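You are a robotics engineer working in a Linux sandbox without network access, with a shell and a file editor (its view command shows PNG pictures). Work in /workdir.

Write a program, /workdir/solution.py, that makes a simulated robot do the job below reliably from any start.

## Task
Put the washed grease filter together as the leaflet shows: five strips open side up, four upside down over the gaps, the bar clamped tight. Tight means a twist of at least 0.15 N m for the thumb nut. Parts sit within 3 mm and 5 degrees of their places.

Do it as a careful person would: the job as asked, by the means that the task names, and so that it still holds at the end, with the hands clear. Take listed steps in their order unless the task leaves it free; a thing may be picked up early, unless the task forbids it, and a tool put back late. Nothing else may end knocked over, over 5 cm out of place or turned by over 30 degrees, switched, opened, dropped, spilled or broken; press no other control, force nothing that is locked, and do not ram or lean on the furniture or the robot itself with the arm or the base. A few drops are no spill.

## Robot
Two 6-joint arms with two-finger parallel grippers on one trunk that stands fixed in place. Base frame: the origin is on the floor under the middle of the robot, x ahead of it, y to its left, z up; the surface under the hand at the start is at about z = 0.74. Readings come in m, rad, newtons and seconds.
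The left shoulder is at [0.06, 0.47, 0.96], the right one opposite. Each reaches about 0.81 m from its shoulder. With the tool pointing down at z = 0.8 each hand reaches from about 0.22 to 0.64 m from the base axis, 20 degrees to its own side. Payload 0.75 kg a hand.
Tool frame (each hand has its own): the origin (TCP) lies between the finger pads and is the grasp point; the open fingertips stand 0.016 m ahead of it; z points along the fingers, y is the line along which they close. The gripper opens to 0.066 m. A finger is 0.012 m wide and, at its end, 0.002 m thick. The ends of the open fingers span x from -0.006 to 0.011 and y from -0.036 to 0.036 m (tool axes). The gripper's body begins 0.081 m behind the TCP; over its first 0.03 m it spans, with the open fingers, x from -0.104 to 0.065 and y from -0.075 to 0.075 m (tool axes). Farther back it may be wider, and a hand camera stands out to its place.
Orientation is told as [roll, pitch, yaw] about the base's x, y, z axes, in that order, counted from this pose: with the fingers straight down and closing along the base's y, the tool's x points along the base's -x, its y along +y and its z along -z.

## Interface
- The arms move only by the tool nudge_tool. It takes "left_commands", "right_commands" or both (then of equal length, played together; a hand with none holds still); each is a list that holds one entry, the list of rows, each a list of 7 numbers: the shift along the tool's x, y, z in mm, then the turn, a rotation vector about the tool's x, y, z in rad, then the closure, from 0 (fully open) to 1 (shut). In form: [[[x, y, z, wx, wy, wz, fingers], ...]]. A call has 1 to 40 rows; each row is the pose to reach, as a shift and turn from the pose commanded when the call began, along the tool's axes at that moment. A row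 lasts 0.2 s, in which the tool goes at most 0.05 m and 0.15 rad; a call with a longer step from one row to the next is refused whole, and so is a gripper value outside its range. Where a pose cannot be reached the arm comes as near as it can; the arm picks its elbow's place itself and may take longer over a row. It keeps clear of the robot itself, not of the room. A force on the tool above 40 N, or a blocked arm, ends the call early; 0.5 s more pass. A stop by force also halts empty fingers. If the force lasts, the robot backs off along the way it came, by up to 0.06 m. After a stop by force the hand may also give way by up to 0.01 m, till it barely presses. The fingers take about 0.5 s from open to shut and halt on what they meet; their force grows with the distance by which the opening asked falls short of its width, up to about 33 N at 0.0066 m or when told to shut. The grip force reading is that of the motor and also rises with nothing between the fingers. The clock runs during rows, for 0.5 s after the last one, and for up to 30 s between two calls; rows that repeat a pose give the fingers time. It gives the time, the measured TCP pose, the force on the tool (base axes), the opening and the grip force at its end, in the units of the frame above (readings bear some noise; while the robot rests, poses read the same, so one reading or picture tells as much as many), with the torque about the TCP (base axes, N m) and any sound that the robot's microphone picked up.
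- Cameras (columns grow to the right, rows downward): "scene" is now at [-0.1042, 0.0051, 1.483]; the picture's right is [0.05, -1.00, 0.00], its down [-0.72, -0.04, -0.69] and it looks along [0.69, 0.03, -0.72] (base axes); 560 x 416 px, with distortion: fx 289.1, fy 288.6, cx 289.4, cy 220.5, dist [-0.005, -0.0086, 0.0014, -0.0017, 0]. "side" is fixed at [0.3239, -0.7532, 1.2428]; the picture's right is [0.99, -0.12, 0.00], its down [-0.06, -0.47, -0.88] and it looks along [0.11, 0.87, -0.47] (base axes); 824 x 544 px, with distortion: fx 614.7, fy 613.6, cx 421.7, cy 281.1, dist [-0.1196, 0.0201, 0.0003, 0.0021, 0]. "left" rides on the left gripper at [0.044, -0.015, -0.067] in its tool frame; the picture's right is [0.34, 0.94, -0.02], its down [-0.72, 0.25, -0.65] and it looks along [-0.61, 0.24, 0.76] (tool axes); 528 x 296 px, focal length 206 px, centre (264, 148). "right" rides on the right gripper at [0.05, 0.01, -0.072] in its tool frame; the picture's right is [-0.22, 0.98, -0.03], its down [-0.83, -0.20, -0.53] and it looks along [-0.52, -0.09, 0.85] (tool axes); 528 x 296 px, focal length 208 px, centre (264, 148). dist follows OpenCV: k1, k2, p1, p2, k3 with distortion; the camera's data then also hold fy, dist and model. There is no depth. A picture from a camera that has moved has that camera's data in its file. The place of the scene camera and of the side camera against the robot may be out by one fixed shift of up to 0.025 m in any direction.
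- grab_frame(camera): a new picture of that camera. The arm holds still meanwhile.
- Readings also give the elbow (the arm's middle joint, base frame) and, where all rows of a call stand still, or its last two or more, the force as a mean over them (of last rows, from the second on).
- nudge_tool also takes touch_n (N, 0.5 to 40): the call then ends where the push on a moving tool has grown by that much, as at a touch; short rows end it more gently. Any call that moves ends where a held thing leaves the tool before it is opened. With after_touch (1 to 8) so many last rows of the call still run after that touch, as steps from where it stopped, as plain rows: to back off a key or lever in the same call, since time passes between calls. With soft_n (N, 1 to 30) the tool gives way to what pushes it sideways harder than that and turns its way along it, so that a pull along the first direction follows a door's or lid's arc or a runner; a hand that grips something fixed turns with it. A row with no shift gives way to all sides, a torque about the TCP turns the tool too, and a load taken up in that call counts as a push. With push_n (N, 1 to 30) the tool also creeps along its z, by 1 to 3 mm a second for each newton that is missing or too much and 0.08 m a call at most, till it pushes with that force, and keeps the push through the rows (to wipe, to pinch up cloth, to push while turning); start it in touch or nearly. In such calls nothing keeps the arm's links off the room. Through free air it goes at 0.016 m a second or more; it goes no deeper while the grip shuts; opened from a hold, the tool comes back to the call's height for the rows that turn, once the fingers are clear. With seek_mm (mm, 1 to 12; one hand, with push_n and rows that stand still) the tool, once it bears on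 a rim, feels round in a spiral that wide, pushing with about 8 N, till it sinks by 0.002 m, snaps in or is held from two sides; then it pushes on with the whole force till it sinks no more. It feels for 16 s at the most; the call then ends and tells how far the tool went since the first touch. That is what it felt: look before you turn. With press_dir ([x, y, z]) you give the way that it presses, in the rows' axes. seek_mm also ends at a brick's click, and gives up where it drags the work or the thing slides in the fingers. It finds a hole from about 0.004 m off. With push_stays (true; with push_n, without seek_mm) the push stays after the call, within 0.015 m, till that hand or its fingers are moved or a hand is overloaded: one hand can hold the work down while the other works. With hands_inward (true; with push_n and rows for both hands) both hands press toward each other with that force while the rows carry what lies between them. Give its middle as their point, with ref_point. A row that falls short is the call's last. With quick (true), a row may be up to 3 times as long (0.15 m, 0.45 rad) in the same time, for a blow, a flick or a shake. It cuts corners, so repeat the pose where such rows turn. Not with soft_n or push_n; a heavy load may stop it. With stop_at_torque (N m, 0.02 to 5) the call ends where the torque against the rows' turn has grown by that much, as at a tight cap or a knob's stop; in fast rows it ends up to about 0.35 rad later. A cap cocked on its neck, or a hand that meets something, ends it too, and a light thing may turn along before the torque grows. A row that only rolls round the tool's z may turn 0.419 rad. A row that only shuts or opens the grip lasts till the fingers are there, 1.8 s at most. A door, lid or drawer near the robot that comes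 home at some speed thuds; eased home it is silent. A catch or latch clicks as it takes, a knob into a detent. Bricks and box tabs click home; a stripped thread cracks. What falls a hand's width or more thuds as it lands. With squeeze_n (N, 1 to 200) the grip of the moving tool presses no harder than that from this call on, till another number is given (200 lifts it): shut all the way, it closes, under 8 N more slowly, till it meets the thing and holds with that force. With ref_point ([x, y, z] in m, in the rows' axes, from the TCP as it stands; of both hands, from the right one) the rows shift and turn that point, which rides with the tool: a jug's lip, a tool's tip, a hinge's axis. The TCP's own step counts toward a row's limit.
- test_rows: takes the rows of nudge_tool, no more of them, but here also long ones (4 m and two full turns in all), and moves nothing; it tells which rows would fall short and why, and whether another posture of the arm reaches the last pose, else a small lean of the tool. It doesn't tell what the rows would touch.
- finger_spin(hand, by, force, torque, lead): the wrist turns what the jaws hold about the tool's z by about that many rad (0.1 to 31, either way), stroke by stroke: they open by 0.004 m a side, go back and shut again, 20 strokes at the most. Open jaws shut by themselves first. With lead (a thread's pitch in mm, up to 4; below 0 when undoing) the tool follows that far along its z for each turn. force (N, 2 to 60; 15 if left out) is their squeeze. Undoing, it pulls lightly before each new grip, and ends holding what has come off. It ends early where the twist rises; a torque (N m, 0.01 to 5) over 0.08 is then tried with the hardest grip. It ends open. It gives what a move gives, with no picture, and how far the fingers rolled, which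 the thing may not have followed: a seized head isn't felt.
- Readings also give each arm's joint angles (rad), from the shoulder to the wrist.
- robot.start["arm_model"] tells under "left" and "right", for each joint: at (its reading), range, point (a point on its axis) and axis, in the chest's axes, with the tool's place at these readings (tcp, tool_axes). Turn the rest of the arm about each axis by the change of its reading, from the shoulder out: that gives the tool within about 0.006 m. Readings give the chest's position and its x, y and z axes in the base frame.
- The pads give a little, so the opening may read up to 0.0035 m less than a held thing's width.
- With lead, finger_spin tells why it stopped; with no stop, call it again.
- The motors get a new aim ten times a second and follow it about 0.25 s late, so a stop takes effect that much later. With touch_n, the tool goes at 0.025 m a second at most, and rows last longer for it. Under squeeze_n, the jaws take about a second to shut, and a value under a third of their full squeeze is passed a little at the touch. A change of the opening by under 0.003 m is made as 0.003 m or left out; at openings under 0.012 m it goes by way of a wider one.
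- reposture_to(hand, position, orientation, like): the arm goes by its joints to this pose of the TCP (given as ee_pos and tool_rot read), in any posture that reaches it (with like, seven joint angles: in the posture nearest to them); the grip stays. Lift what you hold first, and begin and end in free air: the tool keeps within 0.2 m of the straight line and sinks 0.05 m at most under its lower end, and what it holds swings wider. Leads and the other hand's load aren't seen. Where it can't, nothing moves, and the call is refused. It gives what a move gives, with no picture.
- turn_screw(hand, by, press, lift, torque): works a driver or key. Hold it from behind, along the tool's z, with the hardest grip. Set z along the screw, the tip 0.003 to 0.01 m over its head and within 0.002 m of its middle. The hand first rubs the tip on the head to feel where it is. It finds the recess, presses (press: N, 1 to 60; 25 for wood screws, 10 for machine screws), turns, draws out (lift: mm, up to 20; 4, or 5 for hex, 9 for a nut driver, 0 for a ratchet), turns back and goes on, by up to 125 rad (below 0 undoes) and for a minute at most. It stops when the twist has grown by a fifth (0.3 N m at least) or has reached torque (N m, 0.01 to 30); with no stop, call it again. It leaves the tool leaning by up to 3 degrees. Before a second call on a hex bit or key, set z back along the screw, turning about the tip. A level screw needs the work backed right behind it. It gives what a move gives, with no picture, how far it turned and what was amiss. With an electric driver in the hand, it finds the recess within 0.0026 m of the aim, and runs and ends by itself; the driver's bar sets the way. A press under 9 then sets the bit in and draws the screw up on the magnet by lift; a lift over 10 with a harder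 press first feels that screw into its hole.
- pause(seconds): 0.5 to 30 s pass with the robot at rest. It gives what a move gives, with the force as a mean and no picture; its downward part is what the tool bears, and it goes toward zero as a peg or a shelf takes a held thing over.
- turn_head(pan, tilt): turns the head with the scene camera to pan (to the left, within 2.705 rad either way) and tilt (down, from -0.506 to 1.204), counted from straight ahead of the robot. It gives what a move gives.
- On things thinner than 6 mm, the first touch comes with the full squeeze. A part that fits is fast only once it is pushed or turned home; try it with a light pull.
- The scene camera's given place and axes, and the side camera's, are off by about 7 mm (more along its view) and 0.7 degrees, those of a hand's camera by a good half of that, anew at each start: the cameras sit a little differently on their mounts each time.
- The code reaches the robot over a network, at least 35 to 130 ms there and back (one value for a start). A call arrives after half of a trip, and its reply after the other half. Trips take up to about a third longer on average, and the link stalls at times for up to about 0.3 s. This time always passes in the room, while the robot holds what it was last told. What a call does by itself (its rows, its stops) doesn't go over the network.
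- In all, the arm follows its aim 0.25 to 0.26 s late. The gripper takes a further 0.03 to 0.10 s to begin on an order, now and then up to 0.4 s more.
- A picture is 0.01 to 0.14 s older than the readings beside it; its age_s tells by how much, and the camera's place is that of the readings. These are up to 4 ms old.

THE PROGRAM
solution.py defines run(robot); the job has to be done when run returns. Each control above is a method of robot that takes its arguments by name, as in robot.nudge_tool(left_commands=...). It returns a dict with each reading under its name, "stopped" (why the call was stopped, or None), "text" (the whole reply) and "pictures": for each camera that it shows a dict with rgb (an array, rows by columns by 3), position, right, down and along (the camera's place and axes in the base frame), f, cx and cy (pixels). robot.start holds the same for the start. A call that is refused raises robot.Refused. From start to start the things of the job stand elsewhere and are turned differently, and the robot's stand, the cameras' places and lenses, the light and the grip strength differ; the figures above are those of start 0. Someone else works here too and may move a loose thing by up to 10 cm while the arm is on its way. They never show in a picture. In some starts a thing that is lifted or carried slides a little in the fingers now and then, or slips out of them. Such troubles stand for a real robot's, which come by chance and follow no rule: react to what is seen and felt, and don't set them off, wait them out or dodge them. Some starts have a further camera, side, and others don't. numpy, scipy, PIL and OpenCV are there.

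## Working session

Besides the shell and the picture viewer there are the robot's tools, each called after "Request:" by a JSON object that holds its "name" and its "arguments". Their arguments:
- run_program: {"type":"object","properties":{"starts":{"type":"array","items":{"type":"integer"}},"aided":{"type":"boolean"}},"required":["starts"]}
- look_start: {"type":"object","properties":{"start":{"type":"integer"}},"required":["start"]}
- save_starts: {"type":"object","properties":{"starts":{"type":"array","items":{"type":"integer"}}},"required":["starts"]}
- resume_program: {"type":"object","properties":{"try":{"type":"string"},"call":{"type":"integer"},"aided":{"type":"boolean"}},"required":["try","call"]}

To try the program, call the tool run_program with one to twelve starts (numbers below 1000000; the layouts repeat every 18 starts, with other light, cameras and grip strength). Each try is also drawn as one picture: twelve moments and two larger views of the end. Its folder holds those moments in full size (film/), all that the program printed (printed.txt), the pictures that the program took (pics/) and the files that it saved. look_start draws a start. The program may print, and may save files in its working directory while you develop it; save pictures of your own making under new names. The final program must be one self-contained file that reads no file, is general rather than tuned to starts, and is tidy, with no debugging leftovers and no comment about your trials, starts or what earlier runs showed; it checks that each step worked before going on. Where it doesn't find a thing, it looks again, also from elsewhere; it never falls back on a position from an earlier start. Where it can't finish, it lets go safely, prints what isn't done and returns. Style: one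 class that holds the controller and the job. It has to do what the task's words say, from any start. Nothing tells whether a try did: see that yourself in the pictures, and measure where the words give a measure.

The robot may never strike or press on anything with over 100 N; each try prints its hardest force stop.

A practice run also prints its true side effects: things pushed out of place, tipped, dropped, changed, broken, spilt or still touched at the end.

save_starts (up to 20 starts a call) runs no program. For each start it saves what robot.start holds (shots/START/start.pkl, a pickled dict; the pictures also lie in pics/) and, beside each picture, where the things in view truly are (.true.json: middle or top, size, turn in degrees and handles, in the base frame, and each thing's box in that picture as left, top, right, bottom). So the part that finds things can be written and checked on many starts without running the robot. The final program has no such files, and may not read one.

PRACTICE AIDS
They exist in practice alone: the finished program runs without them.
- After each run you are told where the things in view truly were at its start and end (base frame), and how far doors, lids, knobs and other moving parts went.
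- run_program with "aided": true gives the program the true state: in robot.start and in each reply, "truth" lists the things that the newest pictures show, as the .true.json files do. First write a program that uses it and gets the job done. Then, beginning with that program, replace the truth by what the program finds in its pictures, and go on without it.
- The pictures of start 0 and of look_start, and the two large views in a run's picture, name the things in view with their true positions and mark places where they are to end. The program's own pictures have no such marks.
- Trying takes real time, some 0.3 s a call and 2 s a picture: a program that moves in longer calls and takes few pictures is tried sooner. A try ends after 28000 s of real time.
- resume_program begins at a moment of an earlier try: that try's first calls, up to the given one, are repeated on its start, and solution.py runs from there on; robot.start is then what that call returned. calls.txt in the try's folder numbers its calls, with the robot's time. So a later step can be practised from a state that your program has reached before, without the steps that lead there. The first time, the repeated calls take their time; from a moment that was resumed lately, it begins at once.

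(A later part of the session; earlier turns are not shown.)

```bash
cd /workdir; cat src/d_motion.py src/e_find.py
```

```text
    # ------------------------------------------------------------ moving

    def send(self, hand, aims, may_stop=False, **options):
        """Commands these poses, one a row, and tells whether the arm went through them all."""
        arm = self.arms[hand]
        for first in range(0, len(aims), 20):
            rows = [[*(to_vector(inverse(arm.command) @ aim) * np.repeat([1000, 1], 3)).tolist(),
                     arm.closure] for aim in aims[first:first + 20]]
            self.reading = self.robot.nudge_tool(**{f"{hand}_commands": [rows]}, **options)
            arm.command = aims[first + len(rows) - 1]
            trouble = self.reading["stopped"] or next(
                (why for name, why in self.reading.items() if "out of reach" in name), None)
            if 'sound' in self.reading['text'] or 'heard' in self.reading['text']: DEBUG('   SOUND', [l for l in self.reading['text'].split('\n') if 'sound' in l or 'heard' in l])  #D
            if trouble:
                arm.command = self.read_pose(hand)
                if may_stop:
                    return False
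                raise Setback(f"the {hand} arm stopped short: {trouble}")
        return True

    def withdraw(self, hand):
        """Backs off upward, and learns the commanded pose anew after a call that ended early."""
        arm = self.arms[hand]
        pose = backed_off(arm.command, np.clip(1.0 - arm.command[2, 3], 0, 0.05))
        self.send(hand, line(arm.command, pose), may_stop=True)
        self.reposture(hand, self.within_reach(hand, self.read_pose(hand), REACH))

    def within_reach(self, hand, pose, reach):
        way = self.arms[hand].chain.points[1] - wrist_of(pose)
        return shift(*unit(way) * max(norm(way) - reach, 0)) @ pose

    def reposture(self, hand, pose):
        """Goes by the joints, after which the commanded pose is known for certain."""
        orientation = Rotation.from_matrix((pose @ DOWN)[:3, :3]).as_euler("xyz")
        self.reading = self.robot.reposture_to(hand=hand, position=pose[:3, 3].tolist(),
                                               orientation=orientation.tolist(),
                                               like=list(self.reading[f"{hand}_joint angles"]))
        self.arms[hand].command, self.arms[hand].bias = pose, np.zeros(6)

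    def set_gap(self, hand, gap, may_stop=False):
        arm = self.arms[hand]
        arm.closure = float(max(1 - gap / OPEN, 0))
        self.send(hand, [arm.command] * 2, may_stop)

    def aims(self, hand, way, leads):
        """The poses to command for these true joint angles, each reached from a given side."""
        arm = self.arms[hand]
        aims = [arm.command]
        for angles, arm.lead in zip(way, leads):
            sag, trail = give(arm.chain, angles)
            start = aims[-1]
            angles = angles - arm.offsets - arm.bias - sag + arm.lead * trail
            aim = forward(arm.chain, np.clip(angles, *(arm.chain.limits + (0.01, -0.01)).T))
            move = to_vector(inverse(start) @ aim)
            count = int(max(norm(move[:3]) / 0.035, norm(move[3:]) / 0.14)) + 1
            aims += [between(start, aim, (k + 1) / count) for k in range(count)]
        return aims[1:]

    def follow(self, hand, poses, **options):
        """Leads the tool through true poses, making up for the joints' sag and friction."""
        arm = self.arms[hand]
        way, leads = [self.angles(hand) + arm.offsets], [arm.lead]
        for pose in poses:
            angles = backward(arm.chain, self.within_reach(hand, pose, FULL_REACH), way[-1])
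            leads.append(np.clip(leads[-1] + (angles - way[-1]) / 0.003, -1, 1))
            way.append(angles)
        return self.send(hand, self.aims(hand, way[1:], leads[1:]), **options)

    def settle(self, hand, pose, within, points=(TIP,), tries=5):
        """Brings points of the tool to their places, within so much along the fingers' gap, across
        it and up. Every joint comes in from the side that a way down goes on from, so that
        friction acts alike each time."""
        arm, pose = self.arms[hand], self.within_reach(hand, pose, FULL_REACH)
        angles = backward(arm.chain, pose, self.angles(hand))
        lead = np.where(backward(arm.chain, shift(z=-0.01) @ pose, angles) - angles > -0.001, 1, -1)
        back = angles - lead * (0.003, 0.006, 0.005, 0.005, 0.005, 0.005)
        for attempt in range(tries):
            self.send(hand, self.aims(hand, [back, back, angles], [-lead, -lead, lead]))
            miss = apply(self.tool(hand), points) - apply(pose, points)
            if norm(miss @ level_at(pose, 0)[:3, :3] / within).max() < 1 + attempt / tries:
                break
            excess = self.angles(hand) + arm.offsets - angles
            arm.bias = np.clip(arm.bias + excess / min(attempt + 1.4, 3), -0.02, 0.02)
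        DEBUG('   settle', attempt + 1, (miss * 1000).ravel().round(1))  #D

    def posture(self, hand, pose, reach=REACH):
        arm = self.arms[hand]
        angles = posture(arm.chain, pose, reach, JOINT_MARGINS)
        if angles is None or not in_range(arm.chain, angles - arm.offsets, JOINT_MARGINS):
            return None
        as_read = forward(arm.chain, angles - arm.offsets)
        room = body_clearance(placed([pose, as_read], hand_points(OPEN))).min()
        return angles if room > 0 else None

    def load_points(self, hand):
        """Points on a hand and on what it holds, in the tool's axes."""
        arm, points = self.arms[hand], hand_points(self.gap(hand))
        if arm.part is None:
            return points
        return np.r_[points, apply(arm.hold, corners(arm.part.shape.bounds))]

    def travel(self, hand, goal):
        """Goes up, across and down to a pose, and keeps what the hand holds level on the way."""
        arm, start, points = self.arms[hand], self.tool(hand), self.load_points(hand)
        angles = posture(arm.chain, goal, FULL_REACH + 0.004, -0.01)
        if angles is None:
            raise Setback(f"the {hand} arm can't reach where it should go")
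        change = angles - self.angles(hand)
        whole = goal @ inverse(start)
        swing = np.arctan2(whole[1, 0] - whole[0, 1], whole[0, 0] + whole[1, 1])
        swing += 2 * np.pi * np.rint((HANDS[hand] * (change[5] - change[0]) - swing) / (2 * np.pi))
        lean = to_vector(turn(z=-swing) @ whole)[3:]
        floor = max(apply(part.pose, corners(part.shape.bounds))[:, 2].max()
                    for part in self.things(arm.part)) + (0.012 if self.seats else 0.05)
        steps = max(norm((goal - start)[:3, 3]) / 0.028, np.hypot(swing, norm(lean)) / 0.12)
        way = []
        for share in np.linspace(0, 1, int(steps) + 2):
            pose = turn(z=share * swing) @ turn(*share * lean) @ start
            pose[:3, 3] = start[:3, 3] + share * (goal - start)[:3, 3]
            pose[2, 3] += max(floor - apply(pose, points)[:, 2].min(), 0)
            pose[2, 3] += max(-self.leaflet_clearance(apply(pose, points)), 0)
            pose[0, 3] += max(0.01 - body_clearance(apply(pose, points)), 0)
            way.append(pose)
        if norm((goal - start)[:2, 3]) < 0.015 and abs(swing) < 0.2:
            way = [start]
        self.follow(hand, line(start, way[0]) + way + line(way[-1], goal))

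    def vantage(self, hand, target, offset, yaw):
        """A tool pose from which the camera sees target, from about that offset."""
        arm = self.arms[hand]
        upright = turn(z=yaw) @ DOWN
        sight = (upright @ arm.mount)[:3, :3] @ unit(np.array([0, -0.35, 0.94]))
        eye = np.array(target) + offset
        for _ in range(14):
            axis = np.cross(sight, unit(target - eye))
            pose = turn(*unit(axis) * np.arcsin(norm(axis))) @ upright
            pose[:3, 3] = eye - (pose @ arm.mount)[:3, 3]
            way = (wrist_of(pose) - arm.chain.points[1]) * (1, 1, 0)
            if norm(way) > 0.15 and way[0] > 0.09 and self.posture(hand, pose) is not None:
                return pose
            eye += 0.02 * unit(np.array([0.35, 0.3 * HANDS[hand], eye[2]]) - eye)
        return None

    def tour(self, hand, stations):
        """Takes a picture from each (target, offset, yaw) that the arm can get to."""
        poses = [pose for pose in (self.vantage(hand, *station) for station in stations)
                 if pose is not None]
        views = []
        while poses:
            here = inverse(self.tool(hand))
            poses.sort(key=lambda pose: -norm(to_vector(here @ pose) * (4, 4, 4, 1, 1, 1)))
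            self.travel(hand, poses.pop())
            views.append(self.look(hand))
        return views

    def park(self, hand):
        pose = parking_pose(hand)
        if norm((self.tool(hand) - pose)[:3, 3]) > 0.05:
            self.travel(hand, pose)

    def park_both(self):
        for hand in HANDS:
            self.park(hand)

    def watch(self, hand, target, *clear_of):
        """Puts a hand where its camera sees target, away from where the other is and will be."""
        side, other = HANDS[hand], OTHER[hand]
        away = max([0.29] + [0.28 + side * (pose[1, 3] - target[1]) for pose in clear_of])
        pose = self.vantage(hand, target, (-0.06, side * away, 0.26), -side * 1.3)
        if pose is None:
            self.park(hand)
        elif norm((self.tool(hand) - pose)[:3, 3]) > 0.03:
            if side * (pose - self.tool(other))[1, 3] < 0.18:
                self.park(other)
            self.travel(hand, pose)

    # ------------------------------------------------------------ finding things

    def things(self, *but):
        return [thing for thing in (self.frame, *self.parts) if all(thing is not b for b in but)]

    def lying(self):
        return self.things(self.frame, *(arm.part for arm in self.arms.values()))

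    def fitted(self):
        return [seat.part for seat in self.seats if seat.part]

    def loose(self, name=None):
        return [part for part in self.things(self.frame, *self.fitted())
                if name in (None, part.kind.name)]

    def neighbours(self, part, *but):
        """The things that stay behind when this one is moved."""
        return self.loose() if part is self.frame else self.things(part, *but)

    def height_over_ground(self, points):
        return np.minimum(distances(points, self.board.pose, self.board.shape.solids),
                          points[..., 2] - self.level + BOARD.z)

    def seat_pose(self, seat):
        return self.frame.pose @ seat.pose

    def lies_in(self, part, seat):
        """Whether a part is down in a seat of its kind, if maybe off its middle."""
        offset = inverse(self.seat_pose(seat)) @ part.pose
        height = apply(offset, corners(part.shape.bounds)[::2])[:, 2].max()
        return part.kind.name == seat.name and norm(offset[:2, 3]) < 0.006 and height < 0.006

    def leaflet_clearance(self, points):
        """The least height of points over the leaflet, which leans back from behind the board."""
        if self.board is None:
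            return 1.0
        along, across, height = np.moveaxis(apply(inverse(self.board.pose), points), -1, 0)
        behind = across * np.sign(self.board.pose[0, 1]) - self.board.shape.bounds[1, 1]
        return np.min(height + 0.03 - 1.2 * behind, axis=-1, initial=1.0,
                      where=(behind > 0) & (np.abs(along) < 0.27))

    def find_frame(self):
        """Finds the frame roughly, with the head's camera or else with a hand's."""
        sizes, level = (0.86, 0.92, 0.98, 1.04), 0.75
        looks = ((0.1, 0.9, None), (-0.1, 1.0, None), (0, 0.9, "left"), (0, 0.9, "right"))
        for pan, tilt, hand in looks:
            self.reading = self.robot.turn_head(pan=pan, tilt=tilt)
            if hand:
                aim = np.r_[np.mean(WORK_AREA, axis=1), level]
                self.reposture(hand, self.vantage(hand, aim, (-0.1, 0, 0.42), 0))
                view = self.look(hand)
                self.reposture(hand, parking_pose(hand))
            else:
                view = view_of(self.robot.grab_frame(camera="scene")["pictures"]["scene"])
            fit, size = self.spot_frame(view, level, sizes)
            if fit.score > 0.64:
                return shift(*fit.pose[:3, 3]) @ turn(z=heading(fit.pose) % np.pi), size
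        raise Setback("the filter's frame is nowhere to be seen")

    def get_ready(self):
        """Calibrates both arms on the frame and learns the size of the parts."""
        for hand, side in HANDS.items():
            self.reposture(hand, shift(0.36, 0.25 * side, 1.03) @ DOWN)
            self.calibrate_fingers(hand)
            self.reposture(hand, parking_pose(hand))
        pose, self.size = self.find_frame()
        self.frame, views = Record(pose=pose, shape=frame_shape(self.size)), []
        for hand, side in HANDS.items():
            views += self.tour(hand, [
                (pose[:3, 3] + (0, side * aside, 0.02), (x, side * y, z), side * yaw)
                for aside, x, y, z, yaw in CALIBRATION_VIEWS])
            self.park(hand)
        self.calibrate(views)
        self.level = self.frame.pose[2, 3]
        self.kinds, self.seats = kinds_of(self.size), seats_of(self.size)
        self.frame.kind = self.kinds["frame"]

    def fit_frame(self, views, doubt):
        """Follows the frame to where the views show it, and gives the proof."""
        frame, others = self.frame, self.lying()
        root = spread(doubt, 0.0005, 0.002, 5 * doubt)
        fit = search(views, frame.shape, frame.pose, root, others)
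        was = frame.pose  #D
        self.move_frame_to(level_at(fit.pose, self.level))
        self.note = fit.count, (to_vector(inverse(was) @ fit.pose) * 1000).round(1)[[0, 1, 5]]  #D
        return support(views, frame.shape, fit.pose, others)

    def track_frame(self, views, doubt=0.0025):
        proof = self.fit_frame(views, doubt)
        DEBUG('   frame %.2f' % proof, *self.note)  #D
        if proof < 0.45:
            raise Setback("the frame isn't where it was")

    def refind_frame(self, views):
        plan = plan_view(views, WORK_AREA, self.level + self.size * FRAME.top, 0.003)
        fits = []
        for pose in [self.frame.pose] + rectangles(plan, *self.frame.shape.bounds[1, :2], 6):
            self.move_frame_to(level_at(pose, self.level))
            near = best_views(views, self.frame.shape, self.frame.pose, 4)
            fits.append((self.fit_frame(near, 0.004), self.frame.pose))
        proof, pose = max(fits, key=lambda fit: fit[0])
        self.move_frame_to(pose)
        DEBUG('   refind', np.round([f[0] for f in fits], 2))  #D
        if proof < 0.33:
            raise Setback("the frame is lost from sight")

    def around(self, part):
        return [thing for thing in self.things(part) if norm(middle(thing) - middle(part)) < 0.25]

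    def locate(self, views, part, slant=1.0, draws=1500):
        """Fits a loose part, as lying flat if that fits about as well."""
        others, length = self.around(part), part.shape.bounds[1, 0]
        root = (spread(0.004, 0.005, 0.25, 0.001) if part.kind.name == "nut" else
                np.diag([0.012, 0.005, 0.005, 0.08 * slant, 0.005 * slant / length, 0.03]))
        part.pose = search(views, part.shape, part.pose, root, others, draws).pose
        part.proof = support(views, part.shape, part.pose, others)
        feet = outline(part)[:, 2]
        for height in (self.level, self.level - BOARD.z):
            if part.proof > 0.45 and np.abs(feet + 0.001 - height).max() < 0.007:
                pose = search(views, part.shape, level_at(part.pose, height),
                              spread(0.002, 0.0001, 0.001, 0.01), others, 300).pose
                proof = support(views, part.shape, pose, others)
                if proof > part.proof - 0.1:
                    part.pose, part.proof = pose, max(proof, part.proof)

    def relocate(self, views, part):
        """Fits a known part, as unmoved if that fits about as well."""
        guess = part.pose, spread(0.002, 0.0005, 0.003, 0.01)
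        proof, pose = best_fit(views, part.shape, [guess], self.around(part), 0)
        self.locate(views, part)
        if proof > part.proof - 0.04:
            part.pose, part.proof = pose, proof

    def move_frame_to(self, pose):
        for seat in self.seats:
            if seat.part:
                seat.part.pose = pose @ inverse(self.frame.pose) @ seat.part.pose
        self.frame.pose = pose

    def find_board(self, views):
        """Finds the board's long sides and then its ends. Its hue shows through the empty frame."""
        plan, fits = plan_view(views, WORK_AREA, self.level), []
        hue = plan.colour[..., 1:] / (plan.colour[..., :1] + 16)
        column, row = np.int32((self.frame.pose[:2, 3] - plan.corner) / plan.cell)
        unlike = norm(hue - np.median(hue[row - 20:row + 20, column - 20:column + 20], (0, 1)))
        unlike = unlike.clip(max=np.median(unlike))
        for angle in heading(self.frame.pose) + np.arange(-0.4, 0.4, 0.004):
            warp, _ = turned(plan, angle)
            sides = best_pair(warp(line_evidence(plan, angle)), warp(unlike),
                              2 * BOARD.y / plan.cell)
            fits.append((*sides, angle))
        _, near, far, angle = max(fits)
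        warp, place = turned(plan, angle)
        _, first, last = best_pair(warp(line_evidence(plan, angle + np.pi / 2))[near:far].T,
                                   warp(unlike)[near:far].T, 2 * BOARD.x / plan.cell)
        pose = shift(*place((first + last) / 2, (near + far) / 2), self.level) @ turn(z=angle)
        shape = board_shape((last - first) * plan.cell / 2, (far - near) * plan.cell / 2)
        self.board = Record(pose=pose, shape=shape)

    def candidates(self, views, names, lift):
        """Fits of these kinds of part wherever the views suggest one that far over the board."""
        found, proposals = [], {}
        for name in names:
            kind = self.kinds[name]
            x, y, top = kind.shape.bounds[1].round(4)
            if (x, y) not in proposals:
                rim = (0.1 if name == "bar" else 0.85) * top
                plan = plan_view(views, WORK_AREA, self.level + lift + rim)
                proposals[x, y] = (dark_spots(plan, x, 25) if name == "nut"
                                   else rectangles(plan, x, y, 70))
            for pose in proposals[x, y]:
                outside = ground_gap(pose[None, :3, 3], self.board)
                height = self.level + lift - BOARD.z * np.clip(0.5 + outside / (2 * x), 0, 1)
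                part = Record(kind=kind, shape=kind.whole if lift else kind.shape, relays=0,
                              pose=shift(z=height) @ pose)
                near = best_views(views, kind.shape, part.pose, 4)
                if (outside < 0.15 and near and self.leaflet_clearance(middle(part)[None]) > -0.01
                        and darkness(near, apply(part.pose, kind.shape.dark)) > 0.2):
                    self.locate(near, part, *((2.5, 1500) if lift else (1, 500)))
                    self.weigh(views, part)
                    found.append(part)
        return found

    def weigh(self, views, part):
        """Lowers the proof of a strip that is seen the wrong way up, and of a part where one was
        sought in vain. One that lies on others must suit more views and hide what is under it."""
        if part.proof < 0.35 or part.pose[2, 2] < 0.65:
            part.proof /= 2
            return
        under = [thing for thing in self.things(part) if ground_gap(outline(part), thing) < 0]
        if under or part.pose[2, 3] > self.level + 0.004:
            near = best_views(views, part.shape, part.pose, 8)
            part.shape = part.kind.whole
            part.proof = support(near, part.shape, part.pose, self.around(part))
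            part.proof *= 0.97 * opacity(near[:4], part, under)
        misses = sum(name == part.kind.name and norm(place - middle(part)) < 0.008
                     for name, place in self.phantoms)
        part.proof *= right_way_up(views, part) * 0.88 ** misses

    def rests(self, part):
        """Whether a part would lie on something with both halves, and isn't sunk in the ground."""
        points = footprint(part.shape, 0.005) * (0.6 if part.kind.name == "nut" else 1)
        halves, points = np.outer((-1, 1), points[:, 0]) > -0.015, apply(part.pose, points)
        ground = self.height_over_ground(points)
        gaps = np.min([ground] + [distances(points, thing.pose, self.bulk(thing))
                                  for thing in self.things(part)], axis=0)
        return ground.min() > -0.005 and all(gaps[half].min() < 0.0065 for half in halves)

    def overlaps(self, part):
        """Whether a part would take up room that the ground or something else already has.
        Strips that lie on different sides can reach into each other, but their walls can't cross."""
        core = apply(part.pose, lattice(part.shape.solids[0] if part.kind.name == "bar" else
                                        part.shape.bounds + [[0.003], [-0.003]], 0.006))
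        for thing in self.things(part):
            share = (distances(core, thing.pose, self.bulk(thing)) < 0).mean()
            nested = len({thing.kind.name, part.kind.name} & set(ROLLS)) == 2
            if share > 0.1 and (not nested or share > 0.62 or walls_cross(part, thing)):
                return True
        return (self.height_over_ground(core) < -0.002).mean() > 0.1

    def bulk(self, thing):
        shape = thing.shape
        return shape.blocks if thing.kind.name in ("frame", "bar") else shape.bounds[None]

    def missing(self, name):
        return (sum(name in seat.name for seat in self.seats)
                - sum(name in part.kind.name for part in self.parts))

    def doubtful(self):
        """The loose parts that aren't clearly seen to lie flat on the board."""
        return [part for part in self.loose() if part.proof < 0.66
                or np.ptp([*outline(part)[:, 2], self.level]) > 0.003]

    def take_stock(self):
        """Looks the whole work place over and lists the loose parts anew."""
        views = []
        for hand, side in HANDS.items():
            self.park(OTHER[hand])
            views += self.tour(hand, [(np.r_[x, side * y, self.level], (ahead, 0, 0.3), side * yaw)
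                                      for x, y, ahead, yaw in SURVEY_VIEWS])
        self.refind_frame(views)
        if self.board is None:
            self.find_board(views)
        self.review(best_views(views, self.frame.shape, self.frame.pose, 5))
        before = self.loose()
        self.find_parts(views, before)
        doubtful = self.doubtful()
        DEBUG('stock', *['%s %.2f %s' % (p.kind.name[0], p.proof, ERR(self, p)) for p in self.loose()], sep='\n   ')  #D
        for part in sorted(doubtful, key=lambda part: part.pose[1, 3]):
            hand = self.nearest_hand(part.pose)
            self.park(OTHER[hand])
            views += self.tour(hand, [(middle(part), aside * part.pose[:3, 1] + (0, 0, 0.18), 0.0)
                                      for aside in (-0.08, 0.08)])
        if doubtful:
            self.find_parts(views, before, self.loose())
            DEBUG('restock', *['%s %.2f %s' % (p.kind.name[0], p.proof, ERR(self, p)) for p in self.loose()], sep='\n   ')  #D

    def choose(self, found):
        """Takes the likeliest fits that can lie there together as the loose parts."""
        self.parts, waiting = self.fitted(), [part for part in found if part.proof > 0.5]
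        while waiting := [part for part in waiting if self.missing(part.kind.name.split()[-1]) > 0
                          and not self.overlaps(part)]:
            waiting.sort(key=lambda part: part.proof * (1 if self.rests(part) else 0.72)
                         * (1 if self.missing(part.kind.name) > 0 else 0.88))
            self.parts.append(waiting.pop())

    def hunches(self, found, family):
        """The best few fits, each at a place of its own, for the missing parts of a family."""
        hunches = []
        for part in sorted(found, key=lambda part: -part.proof):
            if (family in part.kind.name and len(hunches) < min(3 * self.missing(family), 5)
                    and all(norm(middle(part) - middle(other)) > 0.015
                            for other in hunches + self.loose()) and not self.overlaps(part)):
                hunches.append(part)
        return hunches

    def tumbled(self, views, found):
        """Fits of strips rolled onto any side and of nuts that lean, near the unclear fits."""
        self.parts, guesses, fits = self.things(self.frame, *self.doubtful()), [], []
        sides = [(name, 0) for name in ROLLS] + [("tipped strip", np.pi)]
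        for hunch, (name, flip), roll, aside in itertools.product(
                self.hunches(found, "strip"), sides, (-0.5, 0, 0.5), (-0.011, 0, 0.011)):
            move = turn(y=-hunch.pose[2, 0]) @ shift(y=aside) @ turn(x=roll) @ turn(z=flip)
            guesses.append((hunch, self.kinds[name], move))
        for hunch, angle in itertools.product(self.hunches(found, "nut"), range(6)):
            guesses.append((hunch, hunch.kind, turn(z=angle) @ turn(y=0.55)))
        for hunch, kind, move in guesses:
            pose = shift(*middle(hunch)) @ turn(z=heading(hunch.pose)) @ move
            fits.append(Record(kind=kind, shape=kind.whole, relays=0,
                               pose=pose @ shift(*-kind.shape.bounds.mean(0))))
            self.locate(best_views(views, hunch.shape, hunch.pose, 4), fits[-1], 1.5)
            self.weigh(views, fits[-1])
        return fits

    def find_parts(self, views, before, hints=()):
        """Looks for the missing parts where they were, on the board and, if some aren't clear,
        on other things and rolled over."""
        self.parts, found = self.fitted(), []
        for part in (*before, *hints):
            again = Record(**vars(part))
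            self.relocate(best_views(views, part.shape, part.pose, 4), again)
            self.weigh(views, again)
            if len(found) < len(before) and norm(middle(again) - middle(part)) < 0.005:
                again.proof *= 1.08
            found.append(again)
        names = [name for name in self.kinds if self.missing(name.split()[-1]) > 0]
        for lift in (0, 0.014, 0.028):
            self.parts = self.fitted()
            found += self.candidates(views, names, lift)
            self.choose(found)
            names = [name for name in names if self.missing(name) > 0
                     or any(part.proof < 0.66 for part in self.loose(name))]
        for _ in range(2):
            found += self.tumbled(views, found)
            self.choose(found)
        self.found = found  #D
```

```bash
cd /workdir; cat src/f_plan.py src/h_nuts.py
```

```text
    # ------------------------------------------------------------ planning

    def reaches(self, kind, poses):
        """Which grasps of a part are within the arms' length, by hand, pose and grasp."""
        wrists = placed(poses, kind.wrists)
        return np.array([norm(wrists - arm.chain.points[1]) < REACH for arm in self.arms.values()])

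    def crowding(self, kind, pose, things, grasps=slice(None)):
        """For each grasp a cost for how near these things are to the hand; infinite if too near."""
        points = apply(pose, kind.hands[grasps])
        room = self.height_over_ground(points) + 0.001
        for thing in things:
            if ground_gap(pose[None, :3, 3], thing) < 0.2:
                room = np.minimum(room, distances(points, thing.pose, thing.shape.blocks))
        tips, rest = room[..., :12].min(-1), room.min(-1)
        cost = 900 * (0.002 - tips).clip(min=0) + 1100 * (0.001 - rest).clip(min=0)
        clear = (self.leaflet_clearance(points) > 0) & (body_clearance(points) > 0)
        return np.where((tips > -0.001) & (rest > -0.0025) & clear, cost, np.inf)

    def pick_costs(self, part, *ignored):
        """The cost of taking a part from where it lies, by hand and grasp."""
        kind = part.kind
        costs = kind.costs + self.crowding(kind, part.pose, self.neighbours(part, *ignored))
        for wrist in self.mishaps:
            apart = norm(apply(part.pose, kind.wrists) - wrist)
            costs += COST.mishap * np.exp(-(apart / 0.02) ** 2)
        wrists = [wrist_of(part.pose @ grasp.approach) for grasp in kind.grasps]
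        return np.array([np.where(norm(wrists - arm.chain.points[1]) < REACH, costs, np.inf)
                         for arm in self.arms.values()])

    def place_costs(self, kind, goals, seat=None):
        """Nought where a grasp will do at a goal, else infinite, by hand, goal, turn and grasp."""
        fine = self.reaches(kind, np.asarray(goals)[..., None, :, :] @ np.array(kind.turns))
        if seat and seat.name == "nut":
            fine &= np.array([grasp.lean == 0 for grasp in kind.grasps])
        if seat and seat.name == "lower strip" and abs(seat.pose[0, 3]) > 1.5 * PITCH * self.size:
            inward = np.array([g.pose[1, 3] for g in kind.grasps]) * np.sign(seat.pose[0, 3])
            fine &= np.array([inward, -inward]) > 0.01
        return np.where(fine, np.float32(0), np.float32(np.inf))

    def plan_move(self, part, goal, seat=None):
        """The easiest way for one hand to bring a part to goal, or None."""
        costs = part.picks[:, None] + self.place_costs(part.kind, goal, seat)
        best, limit = None, np.inf
        for index in np.argsort(costs, axis=None, kind="stable"):
            side, turning, k = np.unravel_index(index, costs.shape)
            cost, hand, grasp = costs.flat[index], list(HANDS)[side], part.kind.grasps[k]
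            if cost >= limit:
                break
            end = goal @ part.kind.turns[turning]
            ends = [self.posture(hand, pose)
                    for pose in (part.pose @ grasp.approach, end @ grasp.pose)]
            if ends[0] is not None and ends[1] is not None:
                cost += 0.08 * abs(ends[0][5] - ends[1][5]) + 0.02 * abs(ends[1][5])
                if not seat:
                    cost += self.crowding(part.kind, end, self.neighbours(part), k)
                if cost < limit:
                    best = Record(part=part, hand=hand, grasp=grasp, goal=end, seat=seat, cost=cost,
                                  onward=None)
                    limit = cost
        return best

    def plan_first(self, part, goals, costs, seats=()):
        """A move to the cheapest of these goals that turns out to be possible, and from which the
        part can go on to one of the seats."""
        for index in np.argsort(costs)[:min(40, np.isfinite(costs).sum())]:
            move = self.plan_move(part, goals[index])
            if move and seats:
                there = Record(kind=part.kind, pose=move.goal)
                there.picks = self.pick_costs(there, part)
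                if not any(self.plan_move(there, self.seat_pose(seat), seat) for seat in seats):
                    continue
            if move:
                move.cost = costs[index]
                return move
        return None

    def free_spots(self, kind, things):
        """Poses on the board in which a part lies clear of these things, and a cost for each."""
        places = apply(self.board.pose, lattice(
            self.board.shape.bounds * (1, 1, 0) + [[0.03, 0.03, 0], [-0.03, -0.03, 0]], 0.02)[::2])
        turns = [turn(z=a) for a in np.arange(1 if kind.name == "nut" else 8) * np.pi / 8]
        spots = np.array([rigid(self.frame.pose[:3, :3], (*place[:2], self.level)) @ turning
                          for place in places for turning in turns])
        points = placed(spots, footprint(kind.shape))
        overhang = distances(points, self.board.pose, self.board.shape.solids).max(-1)
        room = np.min([ground_gap(points, thing) for thing in things] + [np.ones(len(spots))], 0)
        fine = (room > 0.012) & (overhang < 0.2 * kind.shape.bounds[1, 0])
        fine &= spots[:, 0, 3] > DECK.front + 0.1
        return spots[fine], (30 * (0.035 - room).clip(min=0) + 30 * overhang)[fine]

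    def plan_relay(self, part, seats):
        """A move that lays a part down where it is easy to take on to one of the seats."""
        kind = part.kind
        spots, costs = self.free_spots(kind, self.things(part))
        onward = [self.place_costs(kind, self.seat_pose(seat), seat) for seat in seats]
        onward = np.min(onward, (0, 2)) + kind.costs
        costs += np.where(self.reaches(kind, spots), onward[:, None], np.inf).min((0, 2))
        costs += 0.6 * (self.place_costs(kind, spots).min(2) + part.picks[:, None]).min((0, 2))
        costs += COST.relay * (1 + part.relays) + norm((spots - part.pose)[:, :3, 3])
        return self.plan_first(part, spots, costs, seats)

    def plan_clearing(self, part, avoid=()):
        """A move that lays a part down nearby, away from some more places."""
        spots, costs = self.free_spots(part.kind, self.things(part) + list(avoid))
        costs += (self.place_costs(part.kind, spots).min(2) + part.picks[:, None]).min((0, 2))
        costs += np.where(self.reaches(part.kind, spots), part.kind.costs, np.inf).min((0, 2))
        return self.plan_first(part, spots, costs + 4 * norm((spots - part.pose)[:, :3, 3]))

    def plan_turning(self, part):
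        """For a strip that lies on a wrong side, a move that rolls it a quarter turn: it passes
        from one hand to the other while both lean inward, and the second lays it down."""
        if self.missing(part.kind.name) >= 0:
            return None
        tipped = self.kinds["tipped strip"]
        kind = self.kinds[max(ROLLS, key=self.missing)] if part.kind is tipped else tipped
        meeting, picks = shift(z=self.level) @ shift(*MEETING), self.pick_costs(part)
        sides, moves = np.array([[1], [-1]]), []
        for side, end, *flips in itertools.product((1, -1), (1, -1), (0, np.pi), (0, np.pi)):
            given, taken = (
                meeting @ turn(x=lean * np.pi / 4) @ turn(z=flip) @ shift(*-k.shape.bounds.mean(0))
                for k, lean, flip in zip((part.kind, kind), (-side, side), flips))
            if open_side(part.kind, given) @ open_side(kind, taken) < 0:
                continue
            apart = keeps_to(part.kind, inverse(meeting) @ given, end) > 0.022
            apart &= [grasp.depth > 0.01 for grasp in part.kind.grasps]
            part.picks = np.where((sides == side) & apart, picks, np.inf)
            if move := self.plan_move(part, given):
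                end = np.sign((move.goal @ move.grasp.pose - meeting)[0, 3])
                apart = keeps_to(kind, inverse(meeting) @ taken, -end) > 0.04
                apart &= [min(grasp.width, grasp.depth) > 0.01 for grasp in kind.grasps]
                move.onward = self.plan_clearing(Record(
                    kind=kind, shape=kind.shape, pose=taken, relays=0,
                    picks=np.where((sides != side) & apart, kind.costs, np.inf)))
                moves += [move] * bool(move.onward)
        part.picks = picks
        return min(moves, key=lambda move: move.cost + 0.5 * move.onward.cost, default=None)

    def work_left(self, frames):
        """For each of these poses of the frame, about what filling its open seats would cost."""
        total = np.zeros(len(frames))
        moved = [Record(pose=pose, shape=self.frame.shape) for pose in frames]
        for stage, seats in enumerate(self.stages()):
            kind, parts = self.kinds[seats[0].name], self.loose(seats[0].name)
            if not parts:
                continue
            spots, _ = self.free_spots(kind, self.loose())
            shared = (self.reaches(kind, spots) & (kind.costs < COST.easy)).any(2).all(0)
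            points = placed(spots[shared], footprint(kind.shape, 0.05))
            relay = [COST.relay if (ground_gap(points, other) > 0.02).any() else np.inf
                     for other in moved]
            picks = [np.where([[ground_gap(outline(part), other) > 0.018] for other in moved],
                              self.pick_costs(part, self.frame)[:, None], part.picks[:, None])
                     for part in parts]
            pairs = np.zeros((len(frames), len(seats), len(parts)))
            for row, seat in enumerate(seats):
                place = self.place_costs(kind, frames @ seat.pose, seat).min(2)
                for column, pick in enumerate(picks):
                    pairs[:, row, column] = np.minimum((place + pick).min((0, 2)),
                                                       (place + kind.costs).min((0, 2)) + relay)
            if stage == 0:
                total += pairs.min((1, 2)).clip(max=40)
            for k, costs in enumerate(pairs.clip(max=COST.out_of_reach)):
                total[k] += (0.4 if stage else 1) * costs[linear_sum_assignment(costs)].sum()
        return total

    def plan_slide(self, needed):
        """A move that slides the frame to where the work is easier, or clears its way there."""
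        frame, loose = self.frame, self.loose()
        steps = 0.02 * np.array(list(itertools.product(range(-14, 15), range(-4, 5))))
        steps = steps[np.abs(steps[:, 1]) <= 0.02 + 0.5 * np.abs(steps[:, 0])]
        frames = np.array([frame.pose @ shift(*step) for step in steps])
        work, here = self.work_left(frames), norm(steps).argmin()
        staying = np.inf if needed else work[here]
        overhang = distances(placed(frames, corners(frame.shape.bounds)[::2]), self.board.pose,
                             self.board.shape.solids).max(-1)
        costs = work + COST.slide + norm(steps * (6, 15))
        costs += (self.place_costs(frame.kind, frames).min(2) + frame.picks[:, None]).min((0, 2))
        costs[(overhang > max(0.01, overhang[here])) | (norm(steps) < 0.03)] = np.inf
        sweeps = [[Record(pose=between(frame.pose, pose, share), shape=frame.shape)
                   for share in (0.3, 0.65, 1)] for pose in frames]
        prints = [outline(part) for part in loose]
        margins = [min(0.01, ground_gap(points, frame) - 0.003) for points in prints]
        blockers = [[part for part, points, margin in zip(loose, prints, margins)
                     if any(ground_gap(points, swept) < margin for swept in sweep)]
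                    for sweep in sweeps]
        costs += [(COST.relay + 1) * len(parts) for parts in blockers]
        for k in np.argsort(costs)[:min(10, (costs < staying).sum())]:
            move = (self.plan_clearing(blockers[k][0], sweeps[k]) if blockers[k]
                    else self.plan_move(frame, frames[k]))
            if move:
                return move
        return None

    def stages(self):
        """The open seats, kind by kind in the leaflet's order."""
        open_seats = [seat for seat in self.seats if seat.part is None]
        return [list(seats) for _, seats in itertools.groupby(open_seats, lambda seat: seat.name)]

    def plan_tidying(self, seats):
        """A move for the topmost part that lies in the frame or on something, if there is one."""
        strays = [part for part in self.loose() if ground_gap(outline(part), self.frame) < -0.005
                  or outline(part)[:, 2].max() > self.level + 0.012]
        for part in sorted(strays, key=lambda part: -middle(part)[2]):
            part.picks = self.pick_costs(part)
            seat = next((seat for seat in seats if self.lies_in(part, seat)), None)
            move = seat and self.plan_move(part, self.seat_pose(seat), seat)
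            if move := move or self.plan_turning(part) or self.plan_clearing(part):
                return move
        return None

    def plan_next(self):
        """The next move: a part into its seat if that is easy, else what makes it easier."""
        seats = self.stages()[0]
        if move := self.plan_tidying(seats):
            return move
        parts = self.loose(seats[0].name)
        if not parts:
            spare = [part for part in self.loose() if self.missing(part.kind.name) < 0]
            spare = self.loose("tipped strip") or spare
            for plan in (self.plan_turning, self.plan_clearing):
                if moves := list(filter(None, map(plan, spare))):
                    return min(moves, key=lambda move: move.cost)
            raise Setback(f"no loose {seats[0].name} is to be seen")
        for part in parts:
            part.picks = self.pick_costs(part)
        moves = [self.plan_move(part, self.seat_pose(seat), seat)
                 for part in parts for seat in seats]
        if easy := [move for move in moves if move and move.cost < COST.easy]:
            centre = middle(self.frame)
            return min(easy, key=lambda move: move.cost + 6 * norm(middle(move.part) - centre))
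        for thing in [self.frame] + self.loose():
            thing.picks = self.pick_costs(thing)
        moves = list(filter(None, moves + [self.plan_relay(part, seats) for part in parts]))
        slide = self.plan_slide(needed=not moves)
        if slide or moves:
            return slide or min(moves, key=lambda move: move.cost)
        for thing in self.loose():
            gaps = [ground_gap(outline(part), thing) for part in parts if part is not thing]
            if min(gaps, default=1) < 0.02 and (move := self.plan_clearing(thing)):
                return move
        self.phantoms += [(part.kind.name, middle(part)) for part in parts]
        raise Setback(f"neither hand can bring the next {seats[0].name} to its place")

    # ------------------------------------------------------------ the nuts

    def twist_after(self, hand, angle):
        """Turns the fingertips on clockwise. Gives the torque against that, friction included."""
        self.send(hand, [self.arms[hand].command @ shift(*TIP) @ turn(z=angle) @ shift(*-TIP)] * 2)
        return self.reading[f"{hand}_wrist_torque"][2]

    def wind_back(self, hand, seat):
        """The pose of a nut on its stud, turned so that the wrist has a whole stroke ahead."""
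        arm = self.arms[hand]
        sunk = min(seat.turned / (2 * np.pi) * NUT.lead, FRAME.thread - FRAME.tight)
        pose = shift(z=-self.size * sunk) @ self.seat_pose(seat)
        angles = backward(arm.chain, pose @ seat.part.kind.grasps[0].pose, self.angles(hand))
        return pose @ turn(z=2.75 - HANDS[hand] * (angles - arm.offsets)[5])

    def stroke(self, hand, seat, idle):
        """Grips a nut and turns it till it resists or the wrist is spent. Gives the twist reached.
        It bears down on the nut, which keeps the frame from turning along."""
        nut, grasp, twist = seat.part, seat.part.kind.grasps[0], 0.0
        nut.pose = self.wind_back(hand, seat)
        self.grip_on_frame(hand, nut, grasp)
        self.arms[hand].part = None
        for angle in np.arange(1, 21) * NUT.step:
            self.follow(hand, [shift(z=-NUT.press) @ nut.pose @ turn(z=-angle) @ grasp.pose])
            seat.turned += NUT.step
            idle.append(self.reading[f"{hand}_wrist_torque"][2])
            DEBUG(' %.0f/%.0f' % (100 * (idle[-1] - np.median(idle)), self.reading[hand + '_contact_force'][2]), end='')  #D
            if idle[-1] - np.median(idle) > TWIST.felt:
                twist = self.pull_tight(hand, np.median(idle))
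                if twist > TWIST.felt:
                    break
        DEBUG(' z %.1f' % ((self.tool(hand) - nut.pose @ grasp.pose)[2, 3] * 1000))  #D
        self.let_go(hand)
        return twist

    def pull_tight(self, hand, friction):
        """Turns on in small steps, and gives the greatest mean twist of three readings in a row."""
        twists, best = [self.twist_after(hand, 0.025) - friction for _ in range(2)], 0.0
        for _ in range(10):
            twists.append(self.twist_after(hand, 0.025) - friction)
            best = max(best, np.mean(twists[-3:]))
            if not TWIST.felt < best < TWIST.aim:
                break
        DEBUG('   twists', np.int32(np.array(twists) * 100), end='')  #D
        return best

    def screw_on(self, seat):
        """Runs a nut down its stud stroke by stroke, and tightens it."""
        nut, place = seat.part, self.seat_pose(seat)
        hand = self.nearest_hand(place)
        DEBUG('SCREW', hand, 'call', len(self.robot.log)); SAVE(self)  #D
        self.watch(OTHER[hand], self.frame.pose[:3, 3], place)
        self.travel(hand, shift(z=0.04) @ self.wind_back(hand, seat) @ nut.kind.grasps[0].pose)
        idle, twists = [self.twist_after(hand, NUT.step) for _ in range(12)], []
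        DEBUG('   friction %.2f' % np.median(idle))  #D
        for _ in range(18):
            twists.append(self.stroke(hand, seat, idle))
            pulls = sum(twist > TWIST.felt for twist in twists)
            if max(twists) >= (TWIST.aim if pulls < 3 else TWIST.enough) or pulls == 8:
                break
        views = self.look_over(hand, place[:3, 3])
        self.track_frame(views, 0.006)
        guess = nut.pose, spread(0.0005, 0.003, 0.01, 0.001)
        proof, nut.pose = best_fit(views, nut.shape, [guess], self.things(nut), 0)
        height = nut.pose[2, 3] - self.level - self.size * FRAME.tight
        DEBUG('   NUT turns %.1f proof %.2f height %.1f' % (seat.turned / 6.283, proof, height * 1000), np.round(twists, 2), TRUE(self, seat))  #D
        if proof < 0.45 or height > 0.003:
            seat.turned = 0.0
            raise Setback("a nut hasn't run down its stud")
        seat.twist = max(twists, default=0.0)
        if seat.twist < TWIST.enough:
            raise Setback("a nut hasn't come tight")

    # ------------------------------------------------------------ the job

    def slack_nuts(self):
        return [seat for seat in self.seats
                if seat.name == "nut" and seat.part and seat.twist < TWIST.enough]

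    def assemble(self):
        for _ in range(45):
            if slack := self.slack_nuts():
                self.screw_on(slack[0])
            elif self.stages():
                self.make(self.plan_next())
            else:
                return
        raise Setback("the parts don't stay in their places")

    def free_hands(self):
        """Lays down what is still held where there is room for it, and opens both hands."""
        for hand, arm in self.arms.items():
            if arm.part is self.frame or (arm.part and self.gap(hand) < 0.5 * arm.grasp.width):
                arm.part = None
            if not arm.part:
                self.set_gap(hand, self.gap(hand) + 0.007, may_stop=True)
            self.withdraw(hand)
        for hand, arm in self.arms.items():
            if arm.part:
                self.park(OTHER[hand])
                self.lay_down(hand, arm.refuge)
            self.set_gap(hand, OPEN)

    def attempt(self, *steps):
        try:
            for step in steps:
                step()
        except (Setback, self.robot.Refused) as setback:
            print(f"Setback: {setback}")
            DEBUG('   at call', len(self.robot.log) - 1); self.seats and SAVE(self)  #D
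            return False
        return True

    def run(self):
        for _ in range(MAX_SETBACKS):
            preparing = () if self.seats else (self.get_ready,)
            if self.attempt(self.free_hands, *preparing, self.take_stock, self.assemble):
                break
        for _ in range(3):
            if self.attempt(self.free_hands, self.park_both):
                break
        undone = [f"one {seat.name} isn't in its place" for seat in self.seats if not seat.part]
        undone += ["one nut isn't tight"] * len(self.slack_nuts())
        if undone or not self.seats:
            print("Not done:", "; ".join(undone) or "nothing is put together")
        else:
            print("The filter is put together and both nuts are tight.")
```

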